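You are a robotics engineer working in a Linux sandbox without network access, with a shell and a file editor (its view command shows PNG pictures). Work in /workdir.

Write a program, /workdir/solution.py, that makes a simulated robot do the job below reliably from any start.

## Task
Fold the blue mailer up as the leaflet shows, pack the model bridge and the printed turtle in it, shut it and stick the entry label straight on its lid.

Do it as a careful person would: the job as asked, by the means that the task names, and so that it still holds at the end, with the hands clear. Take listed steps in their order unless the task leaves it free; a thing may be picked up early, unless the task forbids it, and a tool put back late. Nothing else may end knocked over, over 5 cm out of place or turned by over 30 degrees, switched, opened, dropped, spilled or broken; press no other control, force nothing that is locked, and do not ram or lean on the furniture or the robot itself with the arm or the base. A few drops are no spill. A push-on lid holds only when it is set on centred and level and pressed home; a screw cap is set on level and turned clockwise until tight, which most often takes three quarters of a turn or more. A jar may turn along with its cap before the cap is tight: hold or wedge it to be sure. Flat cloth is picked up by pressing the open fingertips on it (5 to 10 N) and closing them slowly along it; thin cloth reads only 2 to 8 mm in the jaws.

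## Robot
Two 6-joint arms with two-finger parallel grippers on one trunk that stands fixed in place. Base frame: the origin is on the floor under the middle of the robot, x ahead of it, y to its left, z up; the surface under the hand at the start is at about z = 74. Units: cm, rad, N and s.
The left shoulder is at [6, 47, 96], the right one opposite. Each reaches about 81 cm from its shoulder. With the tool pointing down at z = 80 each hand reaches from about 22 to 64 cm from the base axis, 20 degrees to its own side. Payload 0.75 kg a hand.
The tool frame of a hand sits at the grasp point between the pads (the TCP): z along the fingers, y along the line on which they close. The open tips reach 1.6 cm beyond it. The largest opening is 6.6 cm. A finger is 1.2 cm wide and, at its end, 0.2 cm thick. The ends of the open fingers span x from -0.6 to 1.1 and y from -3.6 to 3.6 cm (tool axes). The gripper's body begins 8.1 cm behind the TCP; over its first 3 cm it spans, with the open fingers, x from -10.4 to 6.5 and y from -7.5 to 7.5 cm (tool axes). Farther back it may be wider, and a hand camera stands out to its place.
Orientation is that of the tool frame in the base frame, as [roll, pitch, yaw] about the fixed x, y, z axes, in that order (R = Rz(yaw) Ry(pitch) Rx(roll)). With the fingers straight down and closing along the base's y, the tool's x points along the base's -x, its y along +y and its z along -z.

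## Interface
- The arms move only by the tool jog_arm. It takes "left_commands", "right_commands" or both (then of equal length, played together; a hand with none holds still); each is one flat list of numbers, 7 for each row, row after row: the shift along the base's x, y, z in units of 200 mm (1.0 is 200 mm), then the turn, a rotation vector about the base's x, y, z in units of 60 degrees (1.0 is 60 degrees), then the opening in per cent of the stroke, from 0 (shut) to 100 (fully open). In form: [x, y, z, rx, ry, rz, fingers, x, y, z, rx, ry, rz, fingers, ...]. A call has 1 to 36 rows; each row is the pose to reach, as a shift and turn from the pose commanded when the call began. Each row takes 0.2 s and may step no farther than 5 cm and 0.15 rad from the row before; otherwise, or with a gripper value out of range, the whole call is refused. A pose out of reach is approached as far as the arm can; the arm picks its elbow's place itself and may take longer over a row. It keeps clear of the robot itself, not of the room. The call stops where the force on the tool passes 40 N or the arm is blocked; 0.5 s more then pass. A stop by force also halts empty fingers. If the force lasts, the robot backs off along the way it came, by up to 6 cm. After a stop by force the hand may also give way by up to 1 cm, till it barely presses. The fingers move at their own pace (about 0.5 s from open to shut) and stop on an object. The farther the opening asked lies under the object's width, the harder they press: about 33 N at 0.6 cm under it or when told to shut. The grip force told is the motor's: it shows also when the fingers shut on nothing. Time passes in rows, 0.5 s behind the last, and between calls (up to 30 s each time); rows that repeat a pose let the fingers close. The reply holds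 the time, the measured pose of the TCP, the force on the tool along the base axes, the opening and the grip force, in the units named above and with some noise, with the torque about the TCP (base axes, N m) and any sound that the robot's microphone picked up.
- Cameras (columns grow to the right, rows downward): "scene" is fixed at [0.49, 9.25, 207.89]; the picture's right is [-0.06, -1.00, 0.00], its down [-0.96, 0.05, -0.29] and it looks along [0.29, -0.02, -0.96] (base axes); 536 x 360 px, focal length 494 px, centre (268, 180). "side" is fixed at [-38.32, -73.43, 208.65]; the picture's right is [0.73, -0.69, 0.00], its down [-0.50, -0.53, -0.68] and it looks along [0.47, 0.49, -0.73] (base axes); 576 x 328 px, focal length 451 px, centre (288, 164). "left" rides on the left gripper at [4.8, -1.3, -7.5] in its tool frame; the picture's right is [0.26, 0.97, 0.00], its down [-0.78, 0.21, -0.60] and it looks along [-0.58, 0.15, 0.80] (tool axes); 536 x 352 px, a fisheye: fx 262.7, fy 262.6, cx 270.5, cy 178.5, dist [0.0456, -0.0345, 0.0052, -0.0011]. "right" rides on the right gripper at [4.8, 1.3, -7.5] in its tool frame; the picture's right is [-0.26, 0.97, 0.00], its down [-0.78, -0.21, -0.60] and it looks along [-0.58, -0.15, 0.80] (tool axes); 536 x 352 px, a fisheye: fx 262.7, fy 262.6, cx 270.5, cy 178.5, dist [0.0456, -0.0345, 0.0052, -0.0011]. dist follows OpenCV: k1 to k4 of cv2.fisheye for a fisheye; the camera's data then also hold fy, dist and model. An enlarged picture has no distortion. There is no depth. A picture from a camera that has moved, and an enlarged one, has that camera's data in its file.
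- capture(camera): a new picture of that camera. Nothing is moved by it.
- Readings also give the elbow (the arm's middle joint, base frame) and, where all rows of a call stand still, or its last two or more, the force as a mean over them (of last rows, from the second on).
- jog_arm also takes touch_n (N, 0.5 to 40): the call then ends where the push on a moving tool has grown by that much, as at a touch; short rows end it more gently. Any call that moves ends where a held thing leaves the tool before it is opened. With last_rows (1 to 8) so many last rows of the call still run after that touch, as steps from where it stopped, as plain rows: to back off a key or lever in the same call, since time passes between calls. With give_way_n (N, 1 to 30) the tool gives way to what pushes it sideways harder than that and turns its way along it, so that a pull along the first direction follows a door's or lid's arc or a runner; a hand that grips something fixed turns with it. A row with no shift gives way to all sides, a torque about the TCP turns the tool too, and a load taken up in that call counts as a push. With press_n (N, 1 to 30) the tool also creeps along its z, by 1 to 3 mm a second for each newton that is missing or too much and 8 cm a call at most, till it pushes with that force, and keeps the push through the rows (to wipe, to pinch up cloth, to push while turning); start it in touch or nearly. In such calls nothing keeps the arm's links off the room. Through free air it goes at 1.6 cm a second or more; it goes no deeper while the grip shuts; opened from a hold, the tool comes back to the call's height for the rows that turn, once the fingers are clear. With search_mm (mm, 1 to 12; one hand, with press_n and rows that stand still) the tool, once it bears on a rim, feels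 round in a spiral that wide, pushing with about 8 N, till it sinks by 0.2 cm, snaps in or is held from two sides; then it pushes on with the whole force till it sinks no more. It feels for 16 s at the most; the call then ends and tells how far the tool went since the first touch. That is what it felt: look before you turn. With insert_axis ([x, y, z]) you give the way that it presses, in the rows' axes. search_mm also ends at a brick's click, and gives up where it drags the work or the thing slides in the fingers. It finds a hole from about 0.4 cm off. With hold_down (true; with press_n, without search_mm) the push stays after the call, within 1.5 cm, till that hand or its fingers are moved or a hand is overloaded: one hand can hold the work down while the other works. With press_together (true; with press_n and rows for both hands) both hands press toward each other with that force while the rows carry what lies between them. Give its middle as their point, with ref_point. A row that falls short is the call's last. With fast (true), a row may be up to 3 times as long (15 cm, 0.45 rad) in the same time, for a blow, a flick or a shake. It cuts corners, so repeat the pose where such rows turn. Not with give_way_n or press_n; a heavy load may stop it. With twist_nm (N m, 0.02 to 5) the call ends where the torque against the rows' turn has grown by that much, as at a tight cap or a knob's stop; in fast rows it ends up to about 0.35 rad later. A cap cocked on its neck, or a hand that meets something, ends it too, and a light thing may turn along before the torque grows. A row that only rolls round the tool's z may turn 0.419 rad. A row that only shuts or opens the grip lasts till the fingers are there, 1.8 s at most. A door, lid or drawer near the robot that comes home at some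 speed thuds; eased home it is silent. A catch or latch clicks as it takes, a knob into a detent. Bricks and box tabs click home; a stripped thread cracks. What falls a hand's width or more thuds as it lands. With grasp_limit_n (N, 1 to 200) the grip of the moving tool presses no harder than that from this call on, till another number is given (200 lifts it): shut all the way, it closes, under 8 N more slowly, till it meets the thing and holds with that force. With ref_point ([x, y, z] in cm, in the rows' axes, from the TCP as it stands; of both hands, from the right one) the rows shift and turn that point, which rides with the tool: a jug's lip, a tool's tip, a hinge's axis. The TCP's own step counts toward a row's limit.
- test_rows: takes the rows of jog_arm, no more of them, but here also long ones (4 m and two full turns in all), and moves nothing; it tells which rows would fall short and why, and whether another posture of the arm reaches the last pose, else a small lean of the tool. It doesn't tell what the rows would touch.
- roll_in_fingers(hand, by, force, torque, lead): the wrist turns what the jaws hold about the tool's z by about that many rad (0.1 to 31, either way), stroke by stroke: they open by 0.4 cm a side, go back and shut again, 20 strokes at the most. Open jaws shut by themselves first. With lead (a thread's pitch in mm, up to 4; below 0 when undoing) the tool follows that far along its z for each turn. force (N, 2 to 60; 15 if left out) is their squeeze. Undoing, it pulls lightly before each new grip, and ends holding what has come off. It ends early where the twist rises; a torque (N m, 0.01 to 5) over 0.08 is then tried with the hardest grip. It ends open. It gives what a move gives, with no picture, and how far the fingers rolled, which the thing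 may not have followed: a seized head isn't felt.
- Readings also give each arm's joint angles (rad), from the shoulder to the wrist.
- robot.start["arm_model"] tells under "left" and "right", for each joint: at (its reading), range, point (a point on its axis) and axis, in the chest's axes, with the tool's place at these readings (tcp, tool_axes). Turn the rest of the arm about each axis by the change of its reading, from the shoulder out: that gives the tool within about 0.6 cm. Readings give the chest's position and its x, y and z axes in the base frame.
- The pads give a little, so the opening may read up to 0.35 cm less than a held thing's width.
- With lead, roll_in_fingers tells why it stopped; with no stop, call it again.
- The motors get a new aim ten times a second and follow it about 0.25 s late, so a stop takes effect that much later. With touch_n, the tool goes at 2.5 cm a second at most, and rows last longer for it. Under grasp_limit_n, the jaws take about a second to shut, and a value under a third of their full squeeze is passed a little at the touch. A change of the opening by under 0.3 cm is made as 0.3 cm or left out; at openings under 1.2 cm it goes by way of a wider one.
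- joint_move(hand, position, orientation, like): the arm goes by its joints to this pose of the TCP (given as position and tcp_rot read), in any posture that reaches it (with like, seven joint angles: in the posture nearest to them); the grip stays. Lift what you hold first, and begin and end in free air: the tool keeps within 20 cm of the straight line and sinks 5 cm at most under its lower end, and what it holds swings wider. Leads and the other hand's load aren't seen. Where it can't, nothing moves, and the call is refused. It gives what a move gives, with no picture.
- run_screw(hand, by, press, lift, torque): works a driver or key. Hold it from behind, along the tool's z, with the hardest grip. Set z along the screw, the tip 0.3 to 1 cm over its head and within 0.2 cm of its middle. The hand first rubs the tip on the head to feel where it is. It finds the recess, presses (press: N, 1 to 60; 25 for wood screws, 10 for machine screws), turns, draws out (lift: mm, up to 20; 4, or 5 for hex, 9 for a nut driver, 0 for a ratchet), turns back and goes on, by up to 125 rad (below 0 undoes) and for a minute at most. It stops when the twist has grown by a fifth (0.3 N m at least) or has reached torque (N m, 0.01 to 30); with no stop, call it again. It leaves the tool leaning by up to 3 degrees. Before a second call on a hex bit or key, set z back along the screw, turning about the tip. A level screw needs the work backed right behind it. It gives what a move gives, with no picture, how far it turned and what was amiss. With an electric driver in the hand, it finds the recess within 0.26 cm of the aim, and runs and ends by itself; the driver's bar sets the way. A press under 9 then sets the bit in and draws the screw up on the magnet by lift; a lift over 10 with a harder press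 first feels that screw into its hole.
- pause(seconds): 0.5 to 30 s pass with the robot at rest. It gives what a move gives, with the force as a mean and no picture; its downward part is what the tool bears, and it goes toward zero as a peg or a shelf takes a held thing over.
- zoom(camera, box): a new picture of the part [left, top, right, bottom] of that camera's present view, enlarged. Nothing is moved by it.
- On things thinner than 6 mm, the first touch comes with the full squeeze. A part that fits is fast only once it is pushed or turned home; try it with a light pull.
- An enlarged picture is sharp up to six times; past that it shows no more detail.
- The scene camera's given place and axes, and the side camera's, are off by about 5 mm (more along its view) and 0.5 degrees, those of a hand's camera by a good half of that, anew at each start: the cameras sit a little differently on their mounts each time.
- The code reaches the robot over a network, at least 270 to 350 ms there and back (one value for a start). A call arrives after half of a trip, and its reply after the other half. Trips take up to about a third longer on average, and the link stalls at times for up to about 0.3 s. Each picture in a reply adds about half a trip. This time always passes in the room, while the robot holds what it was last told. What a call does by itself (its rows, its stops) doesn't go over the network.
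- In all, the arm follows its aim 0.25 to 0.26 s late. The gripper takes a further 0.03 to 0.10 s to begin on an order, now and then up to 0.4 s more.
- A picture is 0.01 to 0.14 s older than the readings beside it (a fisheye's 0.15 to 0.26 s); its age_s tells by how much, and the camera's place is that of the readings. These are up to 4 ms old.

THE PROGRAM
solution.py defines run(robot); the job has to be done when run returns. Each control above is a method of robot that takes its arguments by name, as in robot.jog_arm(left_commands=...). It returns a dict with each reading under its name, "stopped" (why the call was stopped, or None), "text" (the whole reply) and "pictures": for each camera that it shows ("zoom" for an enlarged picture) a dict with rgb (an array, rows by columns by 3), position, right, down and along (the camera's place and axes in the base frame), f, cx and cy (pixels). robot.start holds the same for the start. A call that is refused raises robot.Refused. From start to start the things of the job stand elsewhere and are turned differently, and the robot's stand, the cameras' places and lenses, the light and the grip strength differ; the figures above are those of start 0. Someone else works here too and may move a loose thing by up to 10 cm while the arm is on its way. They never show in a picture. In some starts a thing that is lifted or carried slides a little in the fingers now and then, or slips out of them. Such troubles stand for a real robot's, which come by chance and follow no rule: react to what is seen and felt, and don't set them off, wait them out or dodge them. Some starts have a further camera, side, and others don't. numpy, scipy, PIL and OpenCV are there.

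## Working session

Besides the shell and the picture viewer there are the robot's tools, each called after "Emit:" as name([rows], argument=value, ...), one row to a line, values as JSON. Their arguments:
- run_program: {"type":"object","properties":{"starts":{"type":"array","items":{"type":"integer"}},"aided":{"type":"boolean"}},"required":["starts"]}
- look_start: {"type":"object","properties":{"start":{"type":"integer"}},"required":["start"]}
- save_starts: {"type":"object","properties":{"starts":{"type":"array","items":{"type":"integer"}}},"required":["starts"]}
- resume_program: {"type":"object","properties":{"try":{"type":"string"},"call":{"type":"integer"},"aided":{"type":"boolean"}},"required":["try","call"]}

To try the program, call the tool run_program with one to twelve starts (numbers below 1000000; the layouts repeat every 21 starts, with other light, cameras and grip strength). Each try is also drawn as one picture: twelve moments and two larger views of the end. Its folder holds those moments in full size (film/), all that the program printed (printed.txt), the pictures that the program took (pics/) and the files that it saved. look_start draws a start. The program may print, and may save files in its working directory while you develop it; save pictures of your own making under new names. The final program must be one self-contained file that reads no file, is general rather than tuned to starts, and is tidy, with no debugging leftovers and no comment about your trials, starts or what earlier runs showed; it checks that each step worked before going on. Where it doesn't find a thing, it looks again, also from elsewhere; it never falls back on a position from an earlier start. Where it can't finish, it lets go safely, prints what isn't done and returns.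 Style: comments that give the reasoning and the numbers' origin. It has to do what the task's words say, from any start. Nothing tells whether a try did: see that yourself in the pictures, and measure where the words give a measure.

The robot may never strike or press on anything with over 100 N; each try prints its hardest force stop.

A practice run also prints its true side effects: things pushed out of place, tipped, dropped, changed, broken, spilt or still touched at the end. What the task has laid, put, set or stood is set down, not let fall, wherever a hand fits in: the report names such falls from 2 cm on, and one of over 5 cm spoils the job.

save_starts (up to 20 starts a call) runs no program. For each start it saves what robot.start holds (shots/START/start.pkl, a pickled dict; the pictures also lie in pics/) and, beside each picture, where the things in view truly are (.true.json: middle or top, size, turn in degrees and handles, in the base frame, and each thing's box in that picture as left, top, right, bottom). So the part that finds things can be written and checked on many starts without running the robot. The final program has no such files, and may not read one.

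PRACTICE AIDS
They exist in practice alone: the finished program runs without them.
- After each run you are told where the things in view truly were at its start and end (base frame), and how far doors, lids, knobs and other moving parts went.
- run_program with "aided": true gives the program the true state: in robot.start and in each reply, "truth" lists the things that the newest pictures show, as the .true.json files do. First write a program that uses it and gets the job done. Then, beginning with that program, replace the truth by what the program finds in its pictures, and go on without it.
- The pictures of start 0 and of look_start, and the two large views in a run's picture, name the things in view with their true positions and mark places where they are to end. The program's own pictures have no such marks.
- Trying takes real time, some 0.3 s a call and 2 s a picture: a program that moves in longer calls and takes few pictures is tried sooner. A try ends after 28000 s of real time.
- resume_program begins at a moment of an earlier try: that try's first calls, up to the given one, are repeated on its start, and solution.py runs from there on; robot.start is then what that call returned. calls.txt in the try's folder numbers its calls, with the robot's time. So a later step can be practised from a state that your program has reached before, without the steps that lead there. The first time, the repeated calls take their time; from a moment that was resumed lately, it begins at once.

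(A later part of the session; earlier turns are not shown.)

```bash
cd /workdir && cat src/60_job.py src/55_bench.py
```

```text
# ---------------------------------------------------------------- the job

class Job(Bench):
    """The leaflet's steps. Each is looked at afterwards, and made again if it has not worked."""

    def angle(self, *creases):
        return sum(self.mailer.folds[name] for name in creases)

    def stage(self, worker, moves, folds=None):
        return Stage(worker, moves, {**self.mailer.folds, **(folds or {})})

    def until(self, done, step, failure, tries=3):
        for _ in range(tries):
            if done():
                return
            try:
                step()
            except Trouble as trouble:
                print(f"Once more: {trouble}.")
                self.stand_back()
                self.look()
        if not done():
            raise Trouble(failure)

    def fold(self, worker, skill, expected, later=(), held=False):
        """Make room for a fold, make it, and see what came of it."""
        for _ in range(3):
            self.bring(self.stage(worker, skill()), later, OTHER[worker] if held else None)
            if self.approach(worker, skill()[0]):
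                self.perform(worker, skill()[1:])
                self.look(expected)
                return
        raise Trouble("the mailer does not lie still")

    def better_hand(self, *skills):
        """The hand that has more room to work with."""
        def room(hand):
            stages = [self.stage(hand, skill()) for skill in skills]
            return min(1.5, *(margin(self, [stage], best_place(self, [stage])) for stage in stages))

        return max(HANDS, key=room)

    def back_wall(self):
        def swing():
            self.until(lambda: self.angle(wing) > 13,
                       lambda: self.fold(hand, lift_wing, {wing: 24}, [self.stage(hand, raise_back_wall())]),
                       "the lid's wing does not come off the table", 4)
            self.fold(hand, lambda: raise_back_wall(self.angle(wing)),
                      {"back wall": 88, "lid": -52, "front wall": 15, wing: 20, "left back ear": -45, "right back ear": -45})

        hand = self.better_hand(lift_wing, raise_back_wall)
        wing = hand + " lid wing"
        self.until(lambda: self.angle("back wall") > 70, swing, "the back wall does not stay up")

    def front_wall(self):
        hand = self.better_hand(raise_front_wall)
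        self.until(lambda: self.angle("front wall") > 60,
                   lambda: self.fold(hand, raise_front_wall, {"front wall": 85, "left front ear": -12, "right front ear": -12}),
                   "the front wall does not stay up")

    def ears(self, hand):
        later = [self.stage(hand, skill()) for skill in (fold_front_ear, lift_side, raise_side, roll_side, lock_side)]
        for skill, ear in ((fold_back_ear, hand + " back ear"), (fold_front_ear, hand + " front ear")):
            self.until(lambda: self.angle(ear) > 72, lambda: self.fold(hand, skill, {ear: 88}, later, True),
                       f"the {ear} does not stay in")

    def side_wall(self, hand):
        def roll():
            self.until(lambda: self.angle(outer, top, inner) > 13,
                       lambda: self.fold(hand, lift_side, {inner: 20}, [raising, rolling], True),
                       f"the {hand} side flap does not come off the table", 4)
            self.until(lambda: self.angle(outer) > 30, lambda: self.fold(hand, raise_side, {outer: 45}, [rolling], True),
                       f"the {hand} side wall does not stay up")
            self.bring(rolling, holder=OTHER[hand])
            first, *rest = roll_side(self.angle(outer), self.angle(top, inner))
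            if self.approach(hand, first):
                self.perform(hand, rest)
                self.let_go()
                self.perform(hand, lock_side())
                self.look({**home, "back wall": 89})
                for _ in range(2):
                    if self.rig.clicks == clicks and self.angle(outer) > 75:
                        self.fold(hand, press_ridge, {}, held=True)

        outer, top, inner = home = {f"{hand} {part}": 90 for part in ("outer wall", "wall top", "inner wall")}
        raising, rolling = self.stage(hand, raise_side()), self.stage(hand, roll_side() + lock_side(), {outer: 45})
        clicks = self.rig.clicks
        self.until(lambda: self.rig.clicks > clicks, roll, f"the {hand} side wall does not lock")
        self.lock(home)

    def lock(self, folds):
        """From now on these creases cannot move."""
        self.mailer = self.mailer.folded(folds)
        self.locked |= set(folds)

    def pack(self, toy):
        def places():
            self.look()
            return [self.mailer.frame @ toy.place @ Frame(R=rz(turn)) for turn in (0, 180)]

        def packed():
            self.park()
            middle, area = toy_patch(self.view("scene", self.mailer.frame.p, 25), toy)
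            return area > 4 and self.in_box(middle)

        def put_in():
            self.toys[toy.name] = self.search(toy.name, lambda view: find_toy(view, toy))
            if not self.grip_for(toy, places()):
                self.set_aside(toy, self.mailer.shape.points)
                self.park()
            self.carry(toy, places)

        self.let_go()
        self.until(packed, put_in, f"the {toy.name} is not in the box")

    def wing(self, hand):
        name = hand + " lid wing"
        self.until(lambda: self.angle(name) > 82,
                   lambda: self.fold(hand, lambda: fold_wing(self.angle("lid")), {name: 91, "lid": self.angle("lid") - 5}, held=True),
                   f"the {name} does not stay in")

    def tuck(self):
        self.until(lambda: self.angle("tuck flap") > 42,
                   lambda: self.fold("right", lambda: crease_tuck(self.angle("lid")), {"tuck flap": 56, "lid": -45}, held=True),
                   "the tuck flap does not take a crease")

    def label_way(self):
        """From which side and how steeply the hand best takes the label."""
        def worth(way):
            stage = Stage("right", take_label(*way))
            points = self.label(stage.points)
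            spare = min(1.2, stage.ease(self.rig, self.label), room.distance(points) - 0.4, points[:, 2].min() - TABLE_Z,
                        leeway(self.rig["right"], stage.nearest["right"].placed(self.label)))
            return spare - 0.02 * way[1] - 0.005 * abs(way[0] - 45)

        room = Shape([PLATFORM, self.leaflet])
        return max(itertools.product((-45, -20, 0, 20, 45, 60), range(17, 66, 8)), key=worth)

    def lid(self):
        def shut():
            moves = hold_rim() + shut_lid(self.angle("lid"))
            laying = [move.within(LABEL_ON_LID) for move in lay_label(self.label_way()[0])]
            if self.angle("lid") < 0:                 # else the lid is in the way of a hold on the front wall
                self.bring(self.stage("right", moves + laying), holder="left")
                self.let_go()
                self.look()
            if self.approach("right", Move(shut_lid(self.angle("lid"))[0].work, hold_rim()[0].hold)):
                self.perform("right", hold_rim() + shut_lid(self.angle("lid"))[1:])
                self.park()
                self.look({"lid": 91, "tuck flap": 88})

        self.until(lambda: self.angle("lid") > 84, shut, "the lid does not stay shut")
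        self.lock({"lid": 91})

    def label_on_lid(self):
        self.park()
        self.look()
        place = self.mailer.frame @ LABEL_ON_LID
        return label_in(self.view("scene", place.p, 18), place)

    def stick_label(self):
        def take():
            self.look_at_label(self.view("scene", self.label.p, 30))
            side, pitch = self.label_way()
            first, *rest = take_label(side, pitch)
            self.travel({"right": first.work[0].placed(self.label)})
            self.perform("right", rest, self.label)
            return side

        def lay():
            side = self.label_side = take() if self.label_side is None else self.label_side
            if not any(self.approach("right", lay_label(side)[0].within(LABEL_ON_LID)) for _ in range(3)):
                raise Trouble("the mailer does not lie still")
            held = self.rig["right"].pose.tool @ label_grip(side, 0).tool.inv()
            slip = label_in(self.view("scene", held.p, 18), held)
            self.label_side = None
            if not slip:
                raise Trouble("the label is not in the fingers")
            slip = slip if apart(slip, Frame()) > 1.3 else Frame()        # less is within the picture's error
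            self.perform("right", lay_label(side, slip)[1:], self.mailer.frame @ LABEL_ON_LID)

        self.until(self.label_on_lid, lay, "the label is not on the lid")
        first, *rest = (move.within(LABEL_ON_LID @ self.label_on_lid()) for move in rub_label())
        self.approach("right", first)
        self.perform("right", rest)
        stuck = self.label_on_lid()
        if not stuck or abs(stuck.yaw) > 6:
            raise Trouble("the label does not lie straight on the lid")

    def make_room_to_pack(self):
        self.lock({"front wall": 90, "back wall": 90})
        down = [Pose(toy.place.p + z * UP, axes(turn), toy.width) for toy, turn in zip(TOYS, (-90, 180)) for z in (0.5, 8)]
        self.bring(self.stage("left", [Move([pose.mirrored() for pose in down])]), holder="right")

    def steps(self):
        return [("find everything", self.survey),
                ("fold the back wall up", self.back_wall),
                ("fold the front wall up", self.front_wall),
                *((f"fold the {hand} ears in", functools.partial(self.ears, hand)) for hand in HANDS),
                *((f"fold and lock the {hand} side wall", functools.partial(self.side_wall, hand)) for hand in HANDS[::-1]),
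                ("bring the box within reach", self.make_room_to_pack),
                *((f"pack the {toy.name}", functools.partial(self.pack, toy)) for toy in TOYS),
                ("fold the lid's left wing", functools.partial(self.wing, "left")),
                ("crease the tuck flap", self.tuck),
                ("fold the lid's right wing", functools.partial(self.wing, "right")),
                ("shut the lid", self.lid),
                ("stick the label on", self.stick_label)]


def run(robot):
    job = Job(robot)
    steps = job.steps()
    try:
        while steps:
            steps[0][1]()
            del steps[0]
    except (Trouble, robot.Refused) as trouble:
        print(f"Stopped, because {trouble}. Not done: {'; '.join(name for name, _ in steps)}.")
        with contextlib.suppress(Trouble, robot.Refused):
            job.stand_back()
    else:
        print("The mailer is folded, packed, shut and labelled.")

# ---------------------------------------------------------------- the bench

# From where each hand looks at the blank to learn its own errors: fingertips, camera's azimuth, tilt, bank.
# They span the postures of the folds, and are high enough for errors of 3 cm.
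LOOKS = [(11, 0, 17, 0, 0, 0), (10, 6, 12, 40, 5, 25), (17, 0, 12, 0, 25, 0), (16, -4, 12, -20, 30, 20),
         (6, -2, 12, 0, -12, 15), (7, -8, 14, -50, 0, 0), (3, -9, 15, -90, 0, 0), (11, -8, 12, -90, 0, -32),
         (7, -6, 12, -115, -15, -20)]


class Bench:
    """What lies where on the table, and the ways in which the hands look, travel and shift things."""

    def __init__(self, robot):
        self.robot = robot
        self.rig = Rig(robot)
        self.cameras = {name: Camera(self.rig, name, robot.start["pictures"][name]) for name in ("scene", *HANDS)}
        self.room = Shape([PLATFORM])
        self.table = self.leaflet = self.label = self.mailer = None
        self.toys = {}                    # name: frame, of those that lie on the table
        self.locked = set()               # creases that cannot move any more
        self.holds = {}                   # hand: the mailer's frame when it took hold of it
        self.label_side = None            # from which side the right hand holds the label, while it does

    # ---- looking

    def view(self, name, middle=None, size=None):
        """A new picture: of `size` cm round a point, or else of all that the camera sees well."""
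        camera = self.cameras[name]
        half = camera.size / 2 * (0.85 if name in HANDS else 1, 1)
        centre = camera.size / 2
        if middle is not None:
            half = np.minimum(half, half / half[1] * size / 2 / camera.grain(middle))
            centre = np.clip(camera.pixels(middle), half, camera.size - half)
        box = [int(n) for n in (*centre - half, *centre + half)]
        return View(self.rig, name, self.robot.zoom(camera=name, box=box)["pictures"]["zoom"])

    def search(self, what, find, *first):
        """Find a thing: in the view given, in the scene with the hands out of the way, then from each free hand."""
        def views():
            yield from first
            self.park()
            yield self.view("scene")
            for hand, (x, y) in itertools.product(set(HANDS) - set(self.holds), ((36, 35), (45, 15))):
                self.travel({hand: Pose((x, -SIDE[hand] * y, TABLE_Z + 25), axes(-90 * SIDE[hand], -20), OPEN)})
                yield self.view(hand)

        for view in views():
            found = find(view)
            if found is not None:
                return found
        raise Trouble(f"the {what} is nowhere to be seen")

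    def survey(self):
        """Find everything, and learn the arms' and cameras' errors from the flat blank."""
        self.park()
        view = self.view("scene")
        table = self.search("table", find_table, view)
        self.table = ConvexHull(table)
        self.leaflet = self.search("leaflet", lambda view: find_leaflet(view, table), view)
        self.look_at_label(view)
        for _ in range(3):
            flat = Mailer(on_table(35, 0, 0))
            self.mailer = self.search("blank", lambda view: find_mailer(view, flat, range(-180, 180, 3)))
            middle = self.mailer.frame(5 * V)
            views = [self.view("scene", middle, 50)]
            above = Frame(np.clip(middle, (33, -8, 0), (40, 8, TABLE_Z)), rz(-90))
            for hand in HANDS:
                for look in LOOKS:
                    pose = Move(Pose(look[:3], axes(*look[3:]), OPEN)).paths(hand)[hand][0].placed(above)
                    if self.rig[hand].ease(pose.tool)[1] > 0.5:
                        self.travel({hand: pose}, exactly=False)
                        views.append(self.view(hand))
                self.park()
            blank, miss = calibrate(self.rig, views, self.mailer.frame)
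            self.mailer = Mailer(blank)
            self.look()
            if miss < 1.0 and apart(blank, self.mailer.frame) < 0.3:
                self.look_at_label(self.view("scene", self.label.p, 30))
                return
        raise Trouble("the cameras do not agree on where the blank lies")

    def look_at_label(self, view):
        self.label = self.search("label", find_label, view)
        self.room = Shape([PLATFORM, self.leaflet, self.label(FEEDER), self.label(block((-3, 3), (-3.5, 3.5), (-6, 0)))])

    def look(self, expected=None):
        """Bring the model of the mailer up to date; `expected` names the creases that were just worked on."""
        expected, before = expected or {}, self.mailer
        guess = before.folded(expected)
        doubts = {name: (int(min(angle, before.folds[name])) - 20, int(max(angle, before.folds[name])) + 25)
                  for name, angle in expected.items()}
        loose = [name for name in guess.showing if name in expected or abs(guess.folds[name]) > 4 and name not in self.locked]
        doubts = {name: doubts[name] for name in doubts if name in loose}
        for again in (False, True):
            corners = np.vstack(list(guess.slabs.values()))
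            views = [self.view("scene", (corners.min(0) + corners.max(0)) / 2, np.ptp(corners, axis=0).max() + 6)]
            views += [self.view(hand) for hand in HANDS if np.linalg.norm(self.rig[hand].pose.p - guess.frame.p) < 35]
            for view in views if "lid" in self.locked else ():
                view.hide((guess.frame @ LABEL_ON_LID)(block((-3.5, 3.5), (-3.8, 3.5), [0])))
            self.mailer = fit_mailer(views, guess, loose, doubts)
            if expected and agreement(views[0], self.mailer) < 0.94:      # the fold may have failed altogether
                self.mailer = max(self.mailer, fit_mailer(views, before, loose, doubts), key=lambda fit: agreement(views[0], fit))
            if again or agreement(views[0], self.mailer) > 0.75:
                return
            guess = self.search("mailer", lambda view: find_mailer(view, guess, range(-60, 61, 3)), self.view("scene"))

    def look_at_toys(self):
        view = self.view("scene")
        for toy in TOYS:
            place = find_toy(view, toy)
            if place and not self.in_box(place.p):
                self.toys[toy.name] = place

    def in_box(self, point):
        return np.all(np.abs(self.mailer.frame.inv()((*point[:2], TABLE_Z))[:2]) < (HALF_U - 1, HALF_V))

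    def on_table(self, points):
        """How far inside the table's edge a set of points lies, or each of several sets."""
        return -(points[..., :2] @ self.table.equations[:, :2].T + self.table.equations[:, 2]).max(axis=(-2, -1))

    # ---- moving the hands

    def shapes(self, but=None):
        """All that a hand has to keep clear of."""
        toys = [self.toys[toy.name](toy.bulk) for toy in TOYS if toy.name in self.toys and toy is not but]
        return [Shape(self.room.parts + toys)] + ([self.mailer.shape] if self.mailer else [])

    def travel(self, goals, exactly=True):
        """Take hands through free air to poses in the base frame."""
        for leg in Traffic(self.rig, self.shapes()).legs(goals, self.holds):
            if not self.rig.move(leg, step=2.5, swing=True, rest=1, free=True):
                raise Trouble("a hand was stopped on its way")
        for _ in range(3 * exactly):
            if not any(self.rig[hand].doubt > 0.25 and np.linalg.norm(self.rig[hand].pose.p - goal.p) > 0.4
                       for hand, goal in goals.items()):
                break
            self.rig.move(goals, rest=1, free=True)

    def park(self, hands=HANDS):
        goals = {hand: parked(hand).opened(self.rig[hand].gap) for hand in hands
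                 if hand not in self.holds and np.linalg.norm(self.rig[hand].target.p - parked(hand).p) > 5}
        if goals:
            self.travel(goals, exactly=False)

    def placed(self, worker, move, frame=None):
        """A move in the base frame. A hand that holds the mailer stays where it took hold."""
        return {hand: [pose.placed(self.holds.get(hand) or frame or self.mailer.frame) for pose in poses]
                for hand, poses in move.paths(worker).items()}

    def approach(self, worker, move):
        """Go to where a fold begins, and look once more from there. Returns whether the mailer lay still."""
        frame = self.mailer.frame
        self.travel({hand: poses[0] for hand, poses in self.placed(worker, move).items()})
        self.look()
        return apart(frame, self.mailer.frame) < 1.0

    def perform(self, worker, moves, frame=None):
        for move in moves:
            self.rig.move(self.placed(worker, move, frame), **move.options)

    def take_hold(self, hand):
        """Have this hand grip the front wall and press the mailer down by it."""
        if hand in self.holds:
            return
        grips = [Stage(worker, grip_front_wall(), self.mailer.folds) for worker in (OTHER[hand], hand)]
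        if margin(self, grips[:1], self.mailer.frame) < 0.2 < margin(self, grips[1:], self.mailer.frame):
            self.take_hold(OTHER[hand])               # it is out of this hand's reach and has to be handed over
            self.slide(OTHER[hand], best_place(self, grips))
        self.let_go()
        first, *rest = grip_front_wall()
        self.travel({OTHER[hand]: standing_by(OTHER[hand])}, exactly=False)
        if not any(self.approach(OTHER[hand], first) for _ in range(3)):
            raise Trouble("the mailer does not lie still")
        self.perform(OTHER[hand], rest)
        self.holds[hand] = self.mailer.frame
        self.mailer = self.mailer.folded({"front wall": 90})
        self.look()

    def let_go(self):
        for hand in list(self.holds):
            self.perform(OTHER[hand], release_front_wall())
            del self.holds[hand]

    def stand_back(self):
        """Get the hands clear after a step has been broken off; only the label stays in the fingers."""
        for hand, arm in self.rig.arms.items():
            if arm.laden:
                self.rig.move({hand: arm.target.raised(TABLE_Z + 0.5 - arm.target.p[2])}, touch_n=15)
                arm.laden = False
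            if hand not in self.holds and arm.gap < 1 and not (hand == "right" and self.label_side is not None):
                self.rig.move({hand: arm.pose.opened(min(arm.read_gap + 1.5, OPEN))}, rest=2, grasp_limit_n=200)
        self.let_go()
        self.park()

    # ---- moving things

    def bring(self, stage, later=(), holder=None):
        """Have the mailer lie where a stage has room, and if it can be the `later` ones too."""
        stages = [stage] + ([Stage(OTHER[holder], grip_front_wall())] if holder else [])
        for least in (0.9, 0.4, 0.1, 0.1):
            stay = margin(self, stages, self.mailer.frame) > least
            goal = self.mailer.frame if stay else best_place(self, [*stages, *later])
            if later and not stay and margin(self, [*stages, *later], goal) < 1.5:
                goal = best_place(self, stages)
            stay = apart(goal, self.mailer.frame) < 0.4
            frames = [] if stay else route(self, goal, holder)
            outline = lowest(self.mailer.frame.inv()(self.mailer.shape.points), 2.0)
            self.clear_toys(np.vstack([goal(stage.points) for stage in stages] + [frame(outline) for frame in frames]))
            if holder:
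                self.take_hold(holder)
            if stay:
                return
            if holder:
                self.slide(holder, goal)
            else:
                self.drag(goal)
        if margin(self, stages, self.mailer.frame) < -0.4:
            raise Trouble("there is no room on the table for the next fold")

    def drag(self, goal):
        """Press the fingertips of both hands on the card and slide it to `goal`, stroke by stroke."""
        for _ in range(16):
            frame, frames = self.mailer.frame, route(self, goal)
            tracks = stroke(self, frames)
            self.travel({hand: track[0].raised(2) for hand, track in tracks.items()})
            self.look()
            if apart(frame, self.mailer.frame) > 1.0:
                continue
            self.rig.move({hand: [track[0].raised(0), track[0].pushing(-DRAG_PRESS * UP)] for hand, track in tracks.items()})
            through = self.rig.move(tracks, step=0.6, rest=2)
            self.rig.move({hand: self.rig[hand].pose.raised(3) for hand in HANDS})
            self.mailer = Mailer(frames[len(tracks["left"]) - 1] if through else frame, self.mailer.folds)
            self.look()
            if len(tracks["left"]) >= len(frames) - 1:
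                return

    def slide(self, hand, goal):
        """Move the mailer by its front wall."""
        self.travel({OTHER[hand]: standing_by(OTHER[hand])}, exactly=False)
        hold = self.mailer.frame.inv() @ self.holds[hand]
        grip = FRONT_GRIP.raised(0.25).of(hand)       # only a press that begins with a way down overcomes the joints' friction
        self.rig.move({hand: [grip.placed(frame @ hold) for frame in route(self, goal, hand)]}, step=1.5, rest=2)
        self.holds[hand] = goal @ hold
        self.perform(OTHER[hand], [Move(hold=FRONT_GRIP)])
        self.mailer = Mailer(goal, self.mailer.folds)
        self.look()

    def clear_toys(self, points):
        """Set a toy aside if the card or a hand is going to come near it."""
        self.look_at_toys()
        for toy in TOYS:
            if toy.name in self.toys and nearest(points, self.toys[toy.name](toy.bulk)) < 2.5:
                self.set_aside(toy, points)

    def set_aside(self, toy, points):
        """Take a toy to the far left, clear of `points` and where it is easy to pick up again."""
        self.let_go()
        self.park(["right"])
        others = np.vstack([self.mailer.shape.points] + [self.toys[name].p for name in self.toys if name != toy.name])
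        spots = [spot for spot in block(range(30, 57, 2), range(20, 53, 2), [TABLE_Z])[:, None]
                 if self.on_table(spot) > 6 and self.room.distance(spot) > 10 and nearest(others, spot) > 9]
        if not spots:
            raise Trouble(f"there is no room to set the {toy.name} aside")
        (x, y, _), = max(spots, key=lambda spot: min(nearest(points, spot), 8) + min(spot[0, 1], 46) - 0.2 * abs(spot[0, 0] - 46))
        self.carry(toy, lambda: [on_table(x, y, yaw) for yaw in (0, 180)], skews=(0, -20, 20, -35, 35))

    def grip_for(self, toy, places, skews=(0,)):
        """The left hand's best grip across a toy and the best of `places` to set it down at, if there are any.

        A skewed grip reaches more, but leaves the toy turned in the fingers.
        """
        def spare(pose):
            poses = [pose.raised(height) for height in (0, 4, 8)]
            angles, ease = arm.ease(stacked([pose.tool for pose in poses]))
            if ease.min() < 0:
                return -9
            return min(1.5, ease.min(), *(leeway(arm, pose) - 0.4 for pose in poses),
                       *(clearance(arm, q, pose.gap, shape) + 0.8 for q in angles for shape in shapes))

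        arm, shapes, choices = self.rig["left"], self.shapes(but=toy), []
        for turn, skew, tilt, bank in itertools.product((0, 180), skews, (0, -12, 12, -24, 24, 36), (0, -10, 10)):
            grip = Pose((0, 0, 0.45), axes(turn + skew, tilt, bank), toy.width + 2.2)
            taking = spare(grip.placed(self.toys[toy.name]))
            for place in places if taking > 0 else ():
                least = min(taking, spare(grip.opened(toy.width).placed(place)))
                choices += [(least - 0.025 * abs(tilt) - 0.07 * abs(bank) - 0.02 * abs(skew), grip, place)] * int(least > 0)
        return max(choices, key=lambda choice: choice[0])[1:] if choices else None

    def carry(self, toy, places, skews=(0,)):
        """Take a toy from the table and set it down at one of the frames that `places` gives."""
        hand, arm = "left", self.rig["left"]
        for _ in range(4):
            self.toys[toy.name] = self.search(toy.name, lambda view: find_toy(view, toy), self.view("scene"))
            choices = places()
            grip, place = self.grip_for(toy, choices, skews) or (None, None)
            if not grip:
                raise Trouble(f"the hand cannot get at the {toy.name}")
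            self.travel({hand: grip.placed(self.toys[toy.name]).raised(3)})
            lying = find_toy(self.view(hand), toy) or find_toy(self.view("scene"), toy)
            if not lying or np.linalg.norm(lying.p - self.toys[toy.name].p) > 1.5:
                self.park([hand])
                continue
            take = grip.placed(Frame(lying.p, rz(wrap(lying.yaw - self.toys[toy.name].yaw, 180)) @ self.toys[toy.name].R))
            self.rig.move({hand: [take.raised(2), take]}, rest=1)
            self.rig.move({hand: take.opened(0)}, rest=4, grasp_limit_n=20)
            arm.laden = True
            del self.toys[toy.name]
            try:
                if not self.rig.move({hand: take.opened(0).raised(2)}) or arm.read_gap < toy.width - 1.5:
                    raise Trouble(f"the {toy.name} is not in the fingers")
                height = 7.5 if self.in_box(place.p) else 2.5
                self.travel({hand: grip.placed(place).opened(0).raised(height)})
                put = grip.placed(places()[choices.index(place)]).opened(0)
                self.rig.move({hand: [put.raised(height), put]}, rest=2)
            except Trouble as trouble:
                if arm.read_gap > 1:
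                    raise
                print(f"Once more: {trouble}.")
                arm.laden = False
                self.park([hand])
                continue
            arm.laden = False
            self.rig.move({hand: put.opened(arm.read_gap + 0.8)}, rest=2)
            self.rig.move({hand: put.opened(arm.gap).raised(height + 0.5)}, grasp_limit_n=200)
            if not self.in_box(place.p):
                self.toys[toy.name] = place
            return
        raise Trouble(f"the {toy.name} could not be carried")
```

```bash
cd /workdir && cat src/20_mailer.py dev/dev.py dev/x.py mk.sh dev/ang.py dev/st.py
```

```text
# ---------------------------------------------------------------- the mailer
# Mailer frame: u to the right, v toward the lid, z up, origin under the middle of the
# floor. All sizes were measured on enlarged pictures of the flat blank.

CARD = 0.28                               # thickness; the creases lie at half of it
HALF_U, HALF_V, WALL = 8.83, 4.65, 5.7    # floor's half sizes, height of the walls
EAR_U, EAR_END = 8.49, 12.7
TOP_U, INNER_U, INNER_END = 14.53, 15.2, 20.7
LID_V, TUCK_V, TUCK_END = 10.35, 19.3, 24.45
WING_U, WING_END = 7.73, 12.5
FLOOR = block((-HALF_U, HALF_U), (-HALF_V, HALF_V), [0])


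def both_halves(half):
    return half + [(-u, v) for u, v in half[::-1]]


def list_panels():
    """Name: parent, direction from the crease to the free end, crease's place, outline."""
    panels = {
        "floor": (None, 0, 0, both_halves([(HALF_U, -HALF_V), (HALF_U, HALF_V)])),
        "front wall": ("floor", -90, HALF_V, both_halves([(EAR_U, -LID_V), (EAR_U, -HALF_V)])),
        "back wall": ("floor", 90, HALF_V, both_halves([(EAR_U, HALF_V), (EAR_U, LID_V)])),
        "lid": ("back wall", 90, LID_V, both_halves([(WING_U, LID_V), (WING_U, TUCK_V)])),
        "tuck flap": ("lid", 90, TUCK_V, both_halves([(7.25, TUCK_V), (7.25, 22.45), (6.98, 23.45),
                                                     (6.25, 24.18), (5.25, TUCK_END)]))}
    ear = [(EAR_U, 5.0), (EAR_END, 5.0), (EAR_END, 8.55), (10.3, 10.05), (EAR_U, 10.1)]
    for hand, s in SIDE.items():
        for name, parent, crease, outline in (
                ("front ear", "front wall", EAR_U, [(u, -v) for u, v in ear[::-1]]),
                ("back ear", "back wall", EAR_U, ear),
                ("outer wall", "floor", HALF_U, [(HALF_U, -4.75), (TOP_U, -4.75), (TOP_U, 4.75), (HALF_U, 4.75)]),
                ("wall top", hand + " outer wall", TOP_U,
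                 [(TOP_U, -4.35), (INNER_U, -4.35), (INNER_U, 4.35), (TOP_U, 4.35)]),
                ("inner wall", hand + " wall top", INNER_U,
                 [(INNER_U, -4.33), (INNER_END, -4.05), (INNER_END, 4.05), (INNER_U, 4.33)]),
                ("lid wing", "lid", WING_U, [(WING_U, 10.6), (8.6, 10.8), (10, 11.6), (11.4, 12.9),
                                             (WING_END, 14.4), (WING_END, 17.0), (WING_U, 18.65)])):
            panels[f"{hand} {name}"] = (parent, 90 - 90 * s, crease, [(s * u, v) for u, v in outline[::s]])
    return panels


def cut_faces(name):
    """Those narrow faces of a panel that are no creases, as rows of indices into its corners."""
    outline = np.array(PANELS[name][3])
    count = len(outline)
    creases = [np.isclose(outline @ (cosd(direction), sind(direction)), crease)
               for other, (parent, direction, crease, _) in PANELS.items() if parent and name in (other, parent)]
    return np.array([(i, j, j + count, i + count) for i, j in zip(range(count), np.roll(range(count), -1))
                     if not any(on[i] and on[j] for on in creases)], int).reshape(-1, 4)


PANELS = list_panels()
CUT_FACES = {name: cut_faces(name) for name in PANELS}


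class Mailer:
    """Where the mailer lies and how far each crease is folded (degrees)."""

    def __init__(self, frame, folds=None):
        self.frame = frame
        self.folds = {**dict.fromkeys(PANELS, 0.0), **(folds or {})}

    def folded(self, folds):
        return Mailer(self.frame, {**self.folds, **folds})

    def panel(self, name):
        """Takes points of the flat blank to where this panel has them, in the mailer frame."""
        parent, direction, crease, _ = PANELS[name]
        if parent is None:
            return Frame()
        R = rz(direction) @ ry(-self.folds[name]) @ rz(-direction)
        pivot = rz(direction) @ (crease, 0, CARD / 2)
        return self.panel(parent) @ Frame(pivot - R @ pivot, R)

    def corners(self, name, z=CARD / 2):
        """A panel's outline in the base frame."""
        return (self.frame @ self.panel(name))([(u, v, z) for u, v in PANELS[name][3]])

    def slabs(self):
        """Each panel's corners in the base frame: those of its outer face, then those of its inner face."""
        return {name: (self.frame @ self.panel(name))([(u, v, z) for z in (0, CARD) for u, v in PANELS[name][3]])
                for name in PANELS}

    @property
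    def showing(self):
        """The panels that are not shut in."""
        return [name for name in PANELS
                if not ("ear" in name and self.folds[name.split()[0] + " wall top"] > 80)
                and not (PANELS[name][0] == "lid" and self.folds["lid"] > 80 and self.folds[name] > 80)]

    def shape(self):
        return Shape(list(self.slabs.values()))



import pickle, base64, zlib, time, traceback, sys
np.set_printoptions(suppress=True,precision=1,linewidth=200)
DRY=globals().get('DRY',False)
LOG=sys.stdout if DRY else open('log.txt','w',buffering=1)
TRACE=open('trace.txt','w',buffering=1)
def log(*a): print(*a,file=LOG); print(*a,file=TRACE)
def ab(n): return 'lid' if n=='lid' else ''.join(w[0] for w in n.split())
class Counter:
    def __init__(s,robot,n=0): s._r=robot; s.n=n; s.T={}; s.fresh={}; s.clock=0; s.pics=[]
    def __getattr__(s,k):
        f=getattr(s._r,k)
        if k in('start','Refused') or not callable(f): return f
        def g(**kw):
            s.n+=1; r=f(**kw); s.clock=r.get('clock',s.clock)
            if k=='jog_arm':
                s.fresh={}; t=' '.join(l for l in r['text'].split('\n') if not l.startswith(("left_", "right_", "chest", "clock", "left joints", "right joints", "stops so"))).strip()
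                if t and not DRY: log('  !!',s.n,t[:130].replace('the force on the tool passed its limit','FORCE').split('(the readings')[0])
            else:
                for t in r.get('truth',[]): s.T[t['name']]=s.fresh[t['name']]=t
            return r
        return g
class _P(pickle.Pickler):
    def persistent_id(s,o):
        if isinstance(o,Counter): return 'robot'
        if isinstance(o,type) and globals().get(o.__name__) is o and o.__module__==Counter.__module__: return o.__name__
def mark(name,robot,obj):
    with open('state_%s.pkl'%name,'wb') as f: f.write(b'%d\n'%robot.n); _P(f).dump(obj)
def restore(robot):
    import io
    f=io.BytesIO(zlib.decompress(base64.b64decode(RESUME))); robot.n=int(f.readline())
    u=pickle.Unpickler(f); u.persistent_load=lambda k: robot if k=='robot' else globals()[k]
    return u.load()
Arm.doubt=.3; Bench.label_side=None
def fs(F): return '(%.1f %.1f %.0f)'%(*F.p[:2],F.yaw)
def wrapm(cls,name,after):
    old=getattr(cls,name)
    def f(s,*a,**k):
        r=old(s,*a,**k); after(s,r,*a,**k); return r
    setattr(cls,name,f)
LOOKLOG=[]
def spy(job):
    R=job.robot; G=globals(); fit=G['fit_mailer']; last={}
    def on_view(s,v,*a): v.call=R.n; v.arms={h:(s.rig[h].q.copy(),s.rig[h].read_gap) for h in HANDS}
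    wrapm(Bench,'view',on_view)
    def fit2(views,m,loose,doubts):
        t=time.process_time(); r=m if DRY else fit(views,m,loose,doubts); last.update(t=time.process_time()-t,loose=loose,doubts=doubts,ag=agreement(views[0],r))
        fr=lambda m:((*m.frame.p[:2],m.frame.yaw),m.folds)
        if not DRY:
            with open('looks.pkl','ab') as f: pickle.dump(dict(views=[(v.name,v.call,v.arms) for v in views],guess=fr(m),fit=fr(r),loose=loose,doubts=doubts,truth=dict(R.fresh),K=getattr(job,'K',None) and (job.K.p,job.K.R),cal=({h:(job.rig[h].offsets,job.rig[h].mount) for h in HANDS},job.rig.scene_mount)),f)
        return r
    G['fit_mailer']=fit2
    def on_look(s,r,expected=None,*a,**k):
        m=R.fresh.get('blue mailer'); M=s.mailer; txt=''; bad=last['ag']<.8
        if m:
            T=on_table(*m['centre'][:2],m['yaw'])
            if not hasattr(s,'K'): s.K=M.frame@T.inv()
            e=(s.K@T).inv()@M.frame; txt='e(%.1f %.1f %.0f)'%(*e.p[:2],e.yaw)+(' TILT %d'%m['tilt'] if m['tilt']>1 else ''); bad|=np.abs(e.p).max()>.35 or abs(e.yaw)>2 or m['tilt']>1
        for n in PANELS:
            t=R.fresh.get('blue mailer '+n,{}).get('now'); a=M.folds[n]; off=t is not None and abs(t-a)>(25 if 'wing' in n and a<50 else 14); bad|=off
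            if n in (expected or()) or off: txt+=' %s=%.0f'%(ab(n),a)+('' if t is None else '/%.0f'%t)+'*'*int(off)
        line='  %s %d %s a%.2f %s'%('L' if expected else 'l',R.n,fs(M.frame),last['ag'],txt)
        log(line) if expected or bad else print(line,file=TRACE)
    wrapm(Bench,'look',on_look)
    wrapm(Bench,'drag',lambda s,r,g: log('  drag',R.n,fs(g),'got',fs(s.mailer.frame)))
    wrapm(Bench,'slide',lambda s,r,h,g: log('  slide',R.n,fs(g),'got',fs(s.mailer.frame)))
    wrapm(Bench,'carry',lambda s,r,t,p,**k: log('  carried',R.n,t.name,fs(s.toys[t.name]) if t.name in s.toys else 'box'))
    li=G['label_in']
    def li2(v,f): r=li(v,f); log('  label_in',R.n,r and fs(r)); return r
    G['label_in']=li2
    def on_move(s,ok,paths,**k):
        F=job.mailer.frame if job.mailer else Frame()
        print('    m',R.n,sys._getframe(2).f_code.co_name,' | '.join('%s %s e%s F%s g%.1f'%(h[0],F.inv()(s[h].target.p),F.R.T@(s[h].pose.p-s[h].target.p),np.round(F.R.T@s[h].force).astype(int),s[h].read_gap) for h in HANDS if h in paths or s[h].push.any()),file=TRACE)
    wrapm(Rig,'move',on_move)
    def keep(*a,**k):
        if DRY: return
        import io
        j=copy.copy(job); j.mailer=job.mailer and Mailer(job.mailer.frame,job.mailer.folds); f=io.BytesIO(); f.write(b'%d\n'%R.n); _P(f).dump(j)
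        with open('states.pkl','ab') as g: pickle.dump((R.n,getattr(job,'step',0),zlib.compress(f.getvalue())),g)
    wrapm(Rig,'move',keep); wrapm(Bench,'look',keep)
    G['print']=lambda *a,file=None,**k: __import__('builtins').print(*a,file=file,**k) if file else log('  P',R.n,*a)

def snap(job,name,point,size,tag):
    cam=job.cameras[name]
    if name in HANDS: cam.q=job.rig[name].q
    cam.place(); v=job.view(name,np.asarray(point,float),size); cv2.imwrite('v%s.png'%tag,np.uint8(v.rgb[...,::-1]))
def steps(robot,job,stop=99):
    t0=time.time()
    for i,(name,step) in enumerate(job.steps()):
        if RESUME and i<=int(FROM.split('_')[0]) or i>stop: continue
        job.step=i
        try: step()
        except Exception as e:
            log('FAIL',i,name,robot.n,repr(e),' < '.join('%s:%d'%(f.name,f.lineno) for f in traceback.extract_tb(e.__traceback__)[:0:-1] if f.name not in('f','until','<lambda>'))); return False
        mark(i,robot,job); log('== %d: call %d, %.0f s sim, %.0f real'%(i,robot.n,robot.clock,time.time()-t0))
    return True
def begin(robot):
    if not RESUME and not DRY: pickle.dump(robot.start,open('start.pkl','wb'))
    robot=Counter(robot); job=restore(robot) if RESUME else Job(robot); spy(job); return robot,job
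def truth(job,tag,side='left',pic=True):
    R=job.robot; R.fresh.clear(); p=job.mailer.frame((SIDE[side]*8,0,3))
    snap(job,'scene',p,14,tag)
    log('  T',R.n,tag,' '.join('%s=%.0f'%(ab(n[12:]),t['now']) for n,t in R.fresh.items() if 'now' in t and OTHER[side] not in n and ab(n[12:]) not in('llw','rlw','lid','tf')),'tilt',R.fresh.get('blue mailer',{}).get('tilt'))
def where(job,tag,size=24,names=('lid','tuck flap','front wall')):
    R=job.robot; R.fresh.clear(); snap(job,'scene',job.mailer.frame((0,0,5)),size,tag); m=R.fresh['blue mailer']; T=job.mailer.frame.inv()@job.K@on_table(*m['centre'][:2],m['yaw'])
    log('  W',R.n,tag,fs(T),'tilt',m['tilt'],' '.join('%s=%.0f'%(ab(n),R.fresh.get('blue mailer '+n,{}).get('now',-99)) for n in names))
@functools.lru_cache(None)
def _sdf():
    chart, flat = Chart((-30, -20), (30, 35), 40), Mailer(Frame()); mask = chart.drawn(flat.slabs.values())
    return chart,(cv2.distanceTransform(1 - mask, cv2.DIST_L2, 0) - cv2.distanceTransform(mask, cv2.DIST_L2, 0)) / chart.scale
def tiperr(v,F):
    chart,beyond=_sdf(); px,out=v.card_edges(); eye=v.eye; d=lambda px: sample(beyond, chart.cells(F.inv()(v.points(px, TABLE_Z + CARD))))
    g=np.linalg.norm(v.points(px + out, TABLE_Z) - v.points(px, TABLE_Z), axis=1); k=(np.abs(d(px))<1.5)&(g<.5)&(d(px+out)-d(px)>.6*g); px,g=px[k],g[k]
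    def f(x): v.eye=nudged(eye,x*[1,1,1,.05,.05,.05]); return np.r_[np.arctan((d(px)/g+.45)/2)*2,x]
    x=least_squares(f,np.zeros(6),lambda x:approx_fprime(x,f,.01)).x; m1=np.median(np.abs(f(x))); tip=v.tool(TIP)
    return 'n%d m%.2f true-believed %s rot %s'%(len(px),m1,np.round(F.R.T@(v.eye(eye.inv()(tip))-tip),2).tolist(),np.degrees(F.R.T@to_rotvec(v.eye.R@eye.R.T)))
def run(robot):
    robot,job=begin(robot); rig=job.rig; h='right'
    L=lock_side(); ridge=L[1].hold[1].raised(0)
    T=lambda t: truth(job,t,h)
    job.let_go(); T('grip')
    job.perform(h,L[:2]); T('press')
    job.perform(h,[Move(SIDE_GRIP.raised(-1.5).pushing(-10*UP),step=.3,rest=2)]); T('down')
    job.perform(h,[Move(hold=ridge.raised(1),rest=2),Move(hold=ridge.shifted((8,-3,4)),step=2)]); T('off')
    job.perform(h,L[3:]); T('free')
#!/usr/bin/env python3
import sys,glob,zlib,base64,os
os.chdir('/workdir')
exp=sys.argv[1] if len(sys.argv)>1 else 'dev/e.py'
s=''.join(open(f).read() for f in sorted(glob.glob('src/*.py')))
if exp!='final':
    res=name=None
    if len(sys.argv)>2:
        run,name=sys.argv[2].split(':'); d=sorted(glob.glob('runs/%s*'%run))[-1]
        if name[0]=='@':
            import pickle; f=open(d+'/states.pkl','rb')
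            while 1:
                n,i,b=pickle.load(f)
                if n>=int(name[1:]): b=zlib.decompress(b); name='%d_'%(i-1); break
        else: b=open('%s/state_%s.pkl'%(d,name),'rb').read()
        res=base64.b64encode(zlib.compress(b)).decode(); print('resume',d,'call',int(b.split(b'\n')[0]))
    s+=open('dev/dev.py').read()+'RESUME=%r\nFROM=%r\n'%(res,name)+open(exp).read()
compile(s,'solution.py','exec'); open('solution.py','w').write(s)
exec(open('/workdir/dev/rep.py').read().replace("__name__=='__main__'","0"))
k=sys.argv[1]
for name in sys.argv[2:]:
    r=Run(name); o=[]
    for l in r.looks:
        t={ab(n):a for n,a in tr(l).items()}
        if l['doubts']: o.append('%s:%s'%(ab(list(l['doubts'])[-1 if len(l['doubts'])==4 else 0]),'%.0f'%t[k] if k in t else '~%.0f'%{ab(n):a for n,a in l['fit'][1].items()}[k]))
    print(name,*o[1:13])
import io,zlib,pickle
def states(name):
    f=open('/workdir/runs/%s/states.pkl'%name,'rb')
    while 1:
        try: n,i,b=pickle.load(f)
        except EOFError: return
        g=io.BytesIO(zlib.decompress(b)); g.readline(); u=pickle.Unpickler(g); u.persistent_load=lambda k: None if k=='robot' else globals()[k]
        yield n,u.load()
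def state(name,call): return next(j for n,j in states(name) if n>=call)
```

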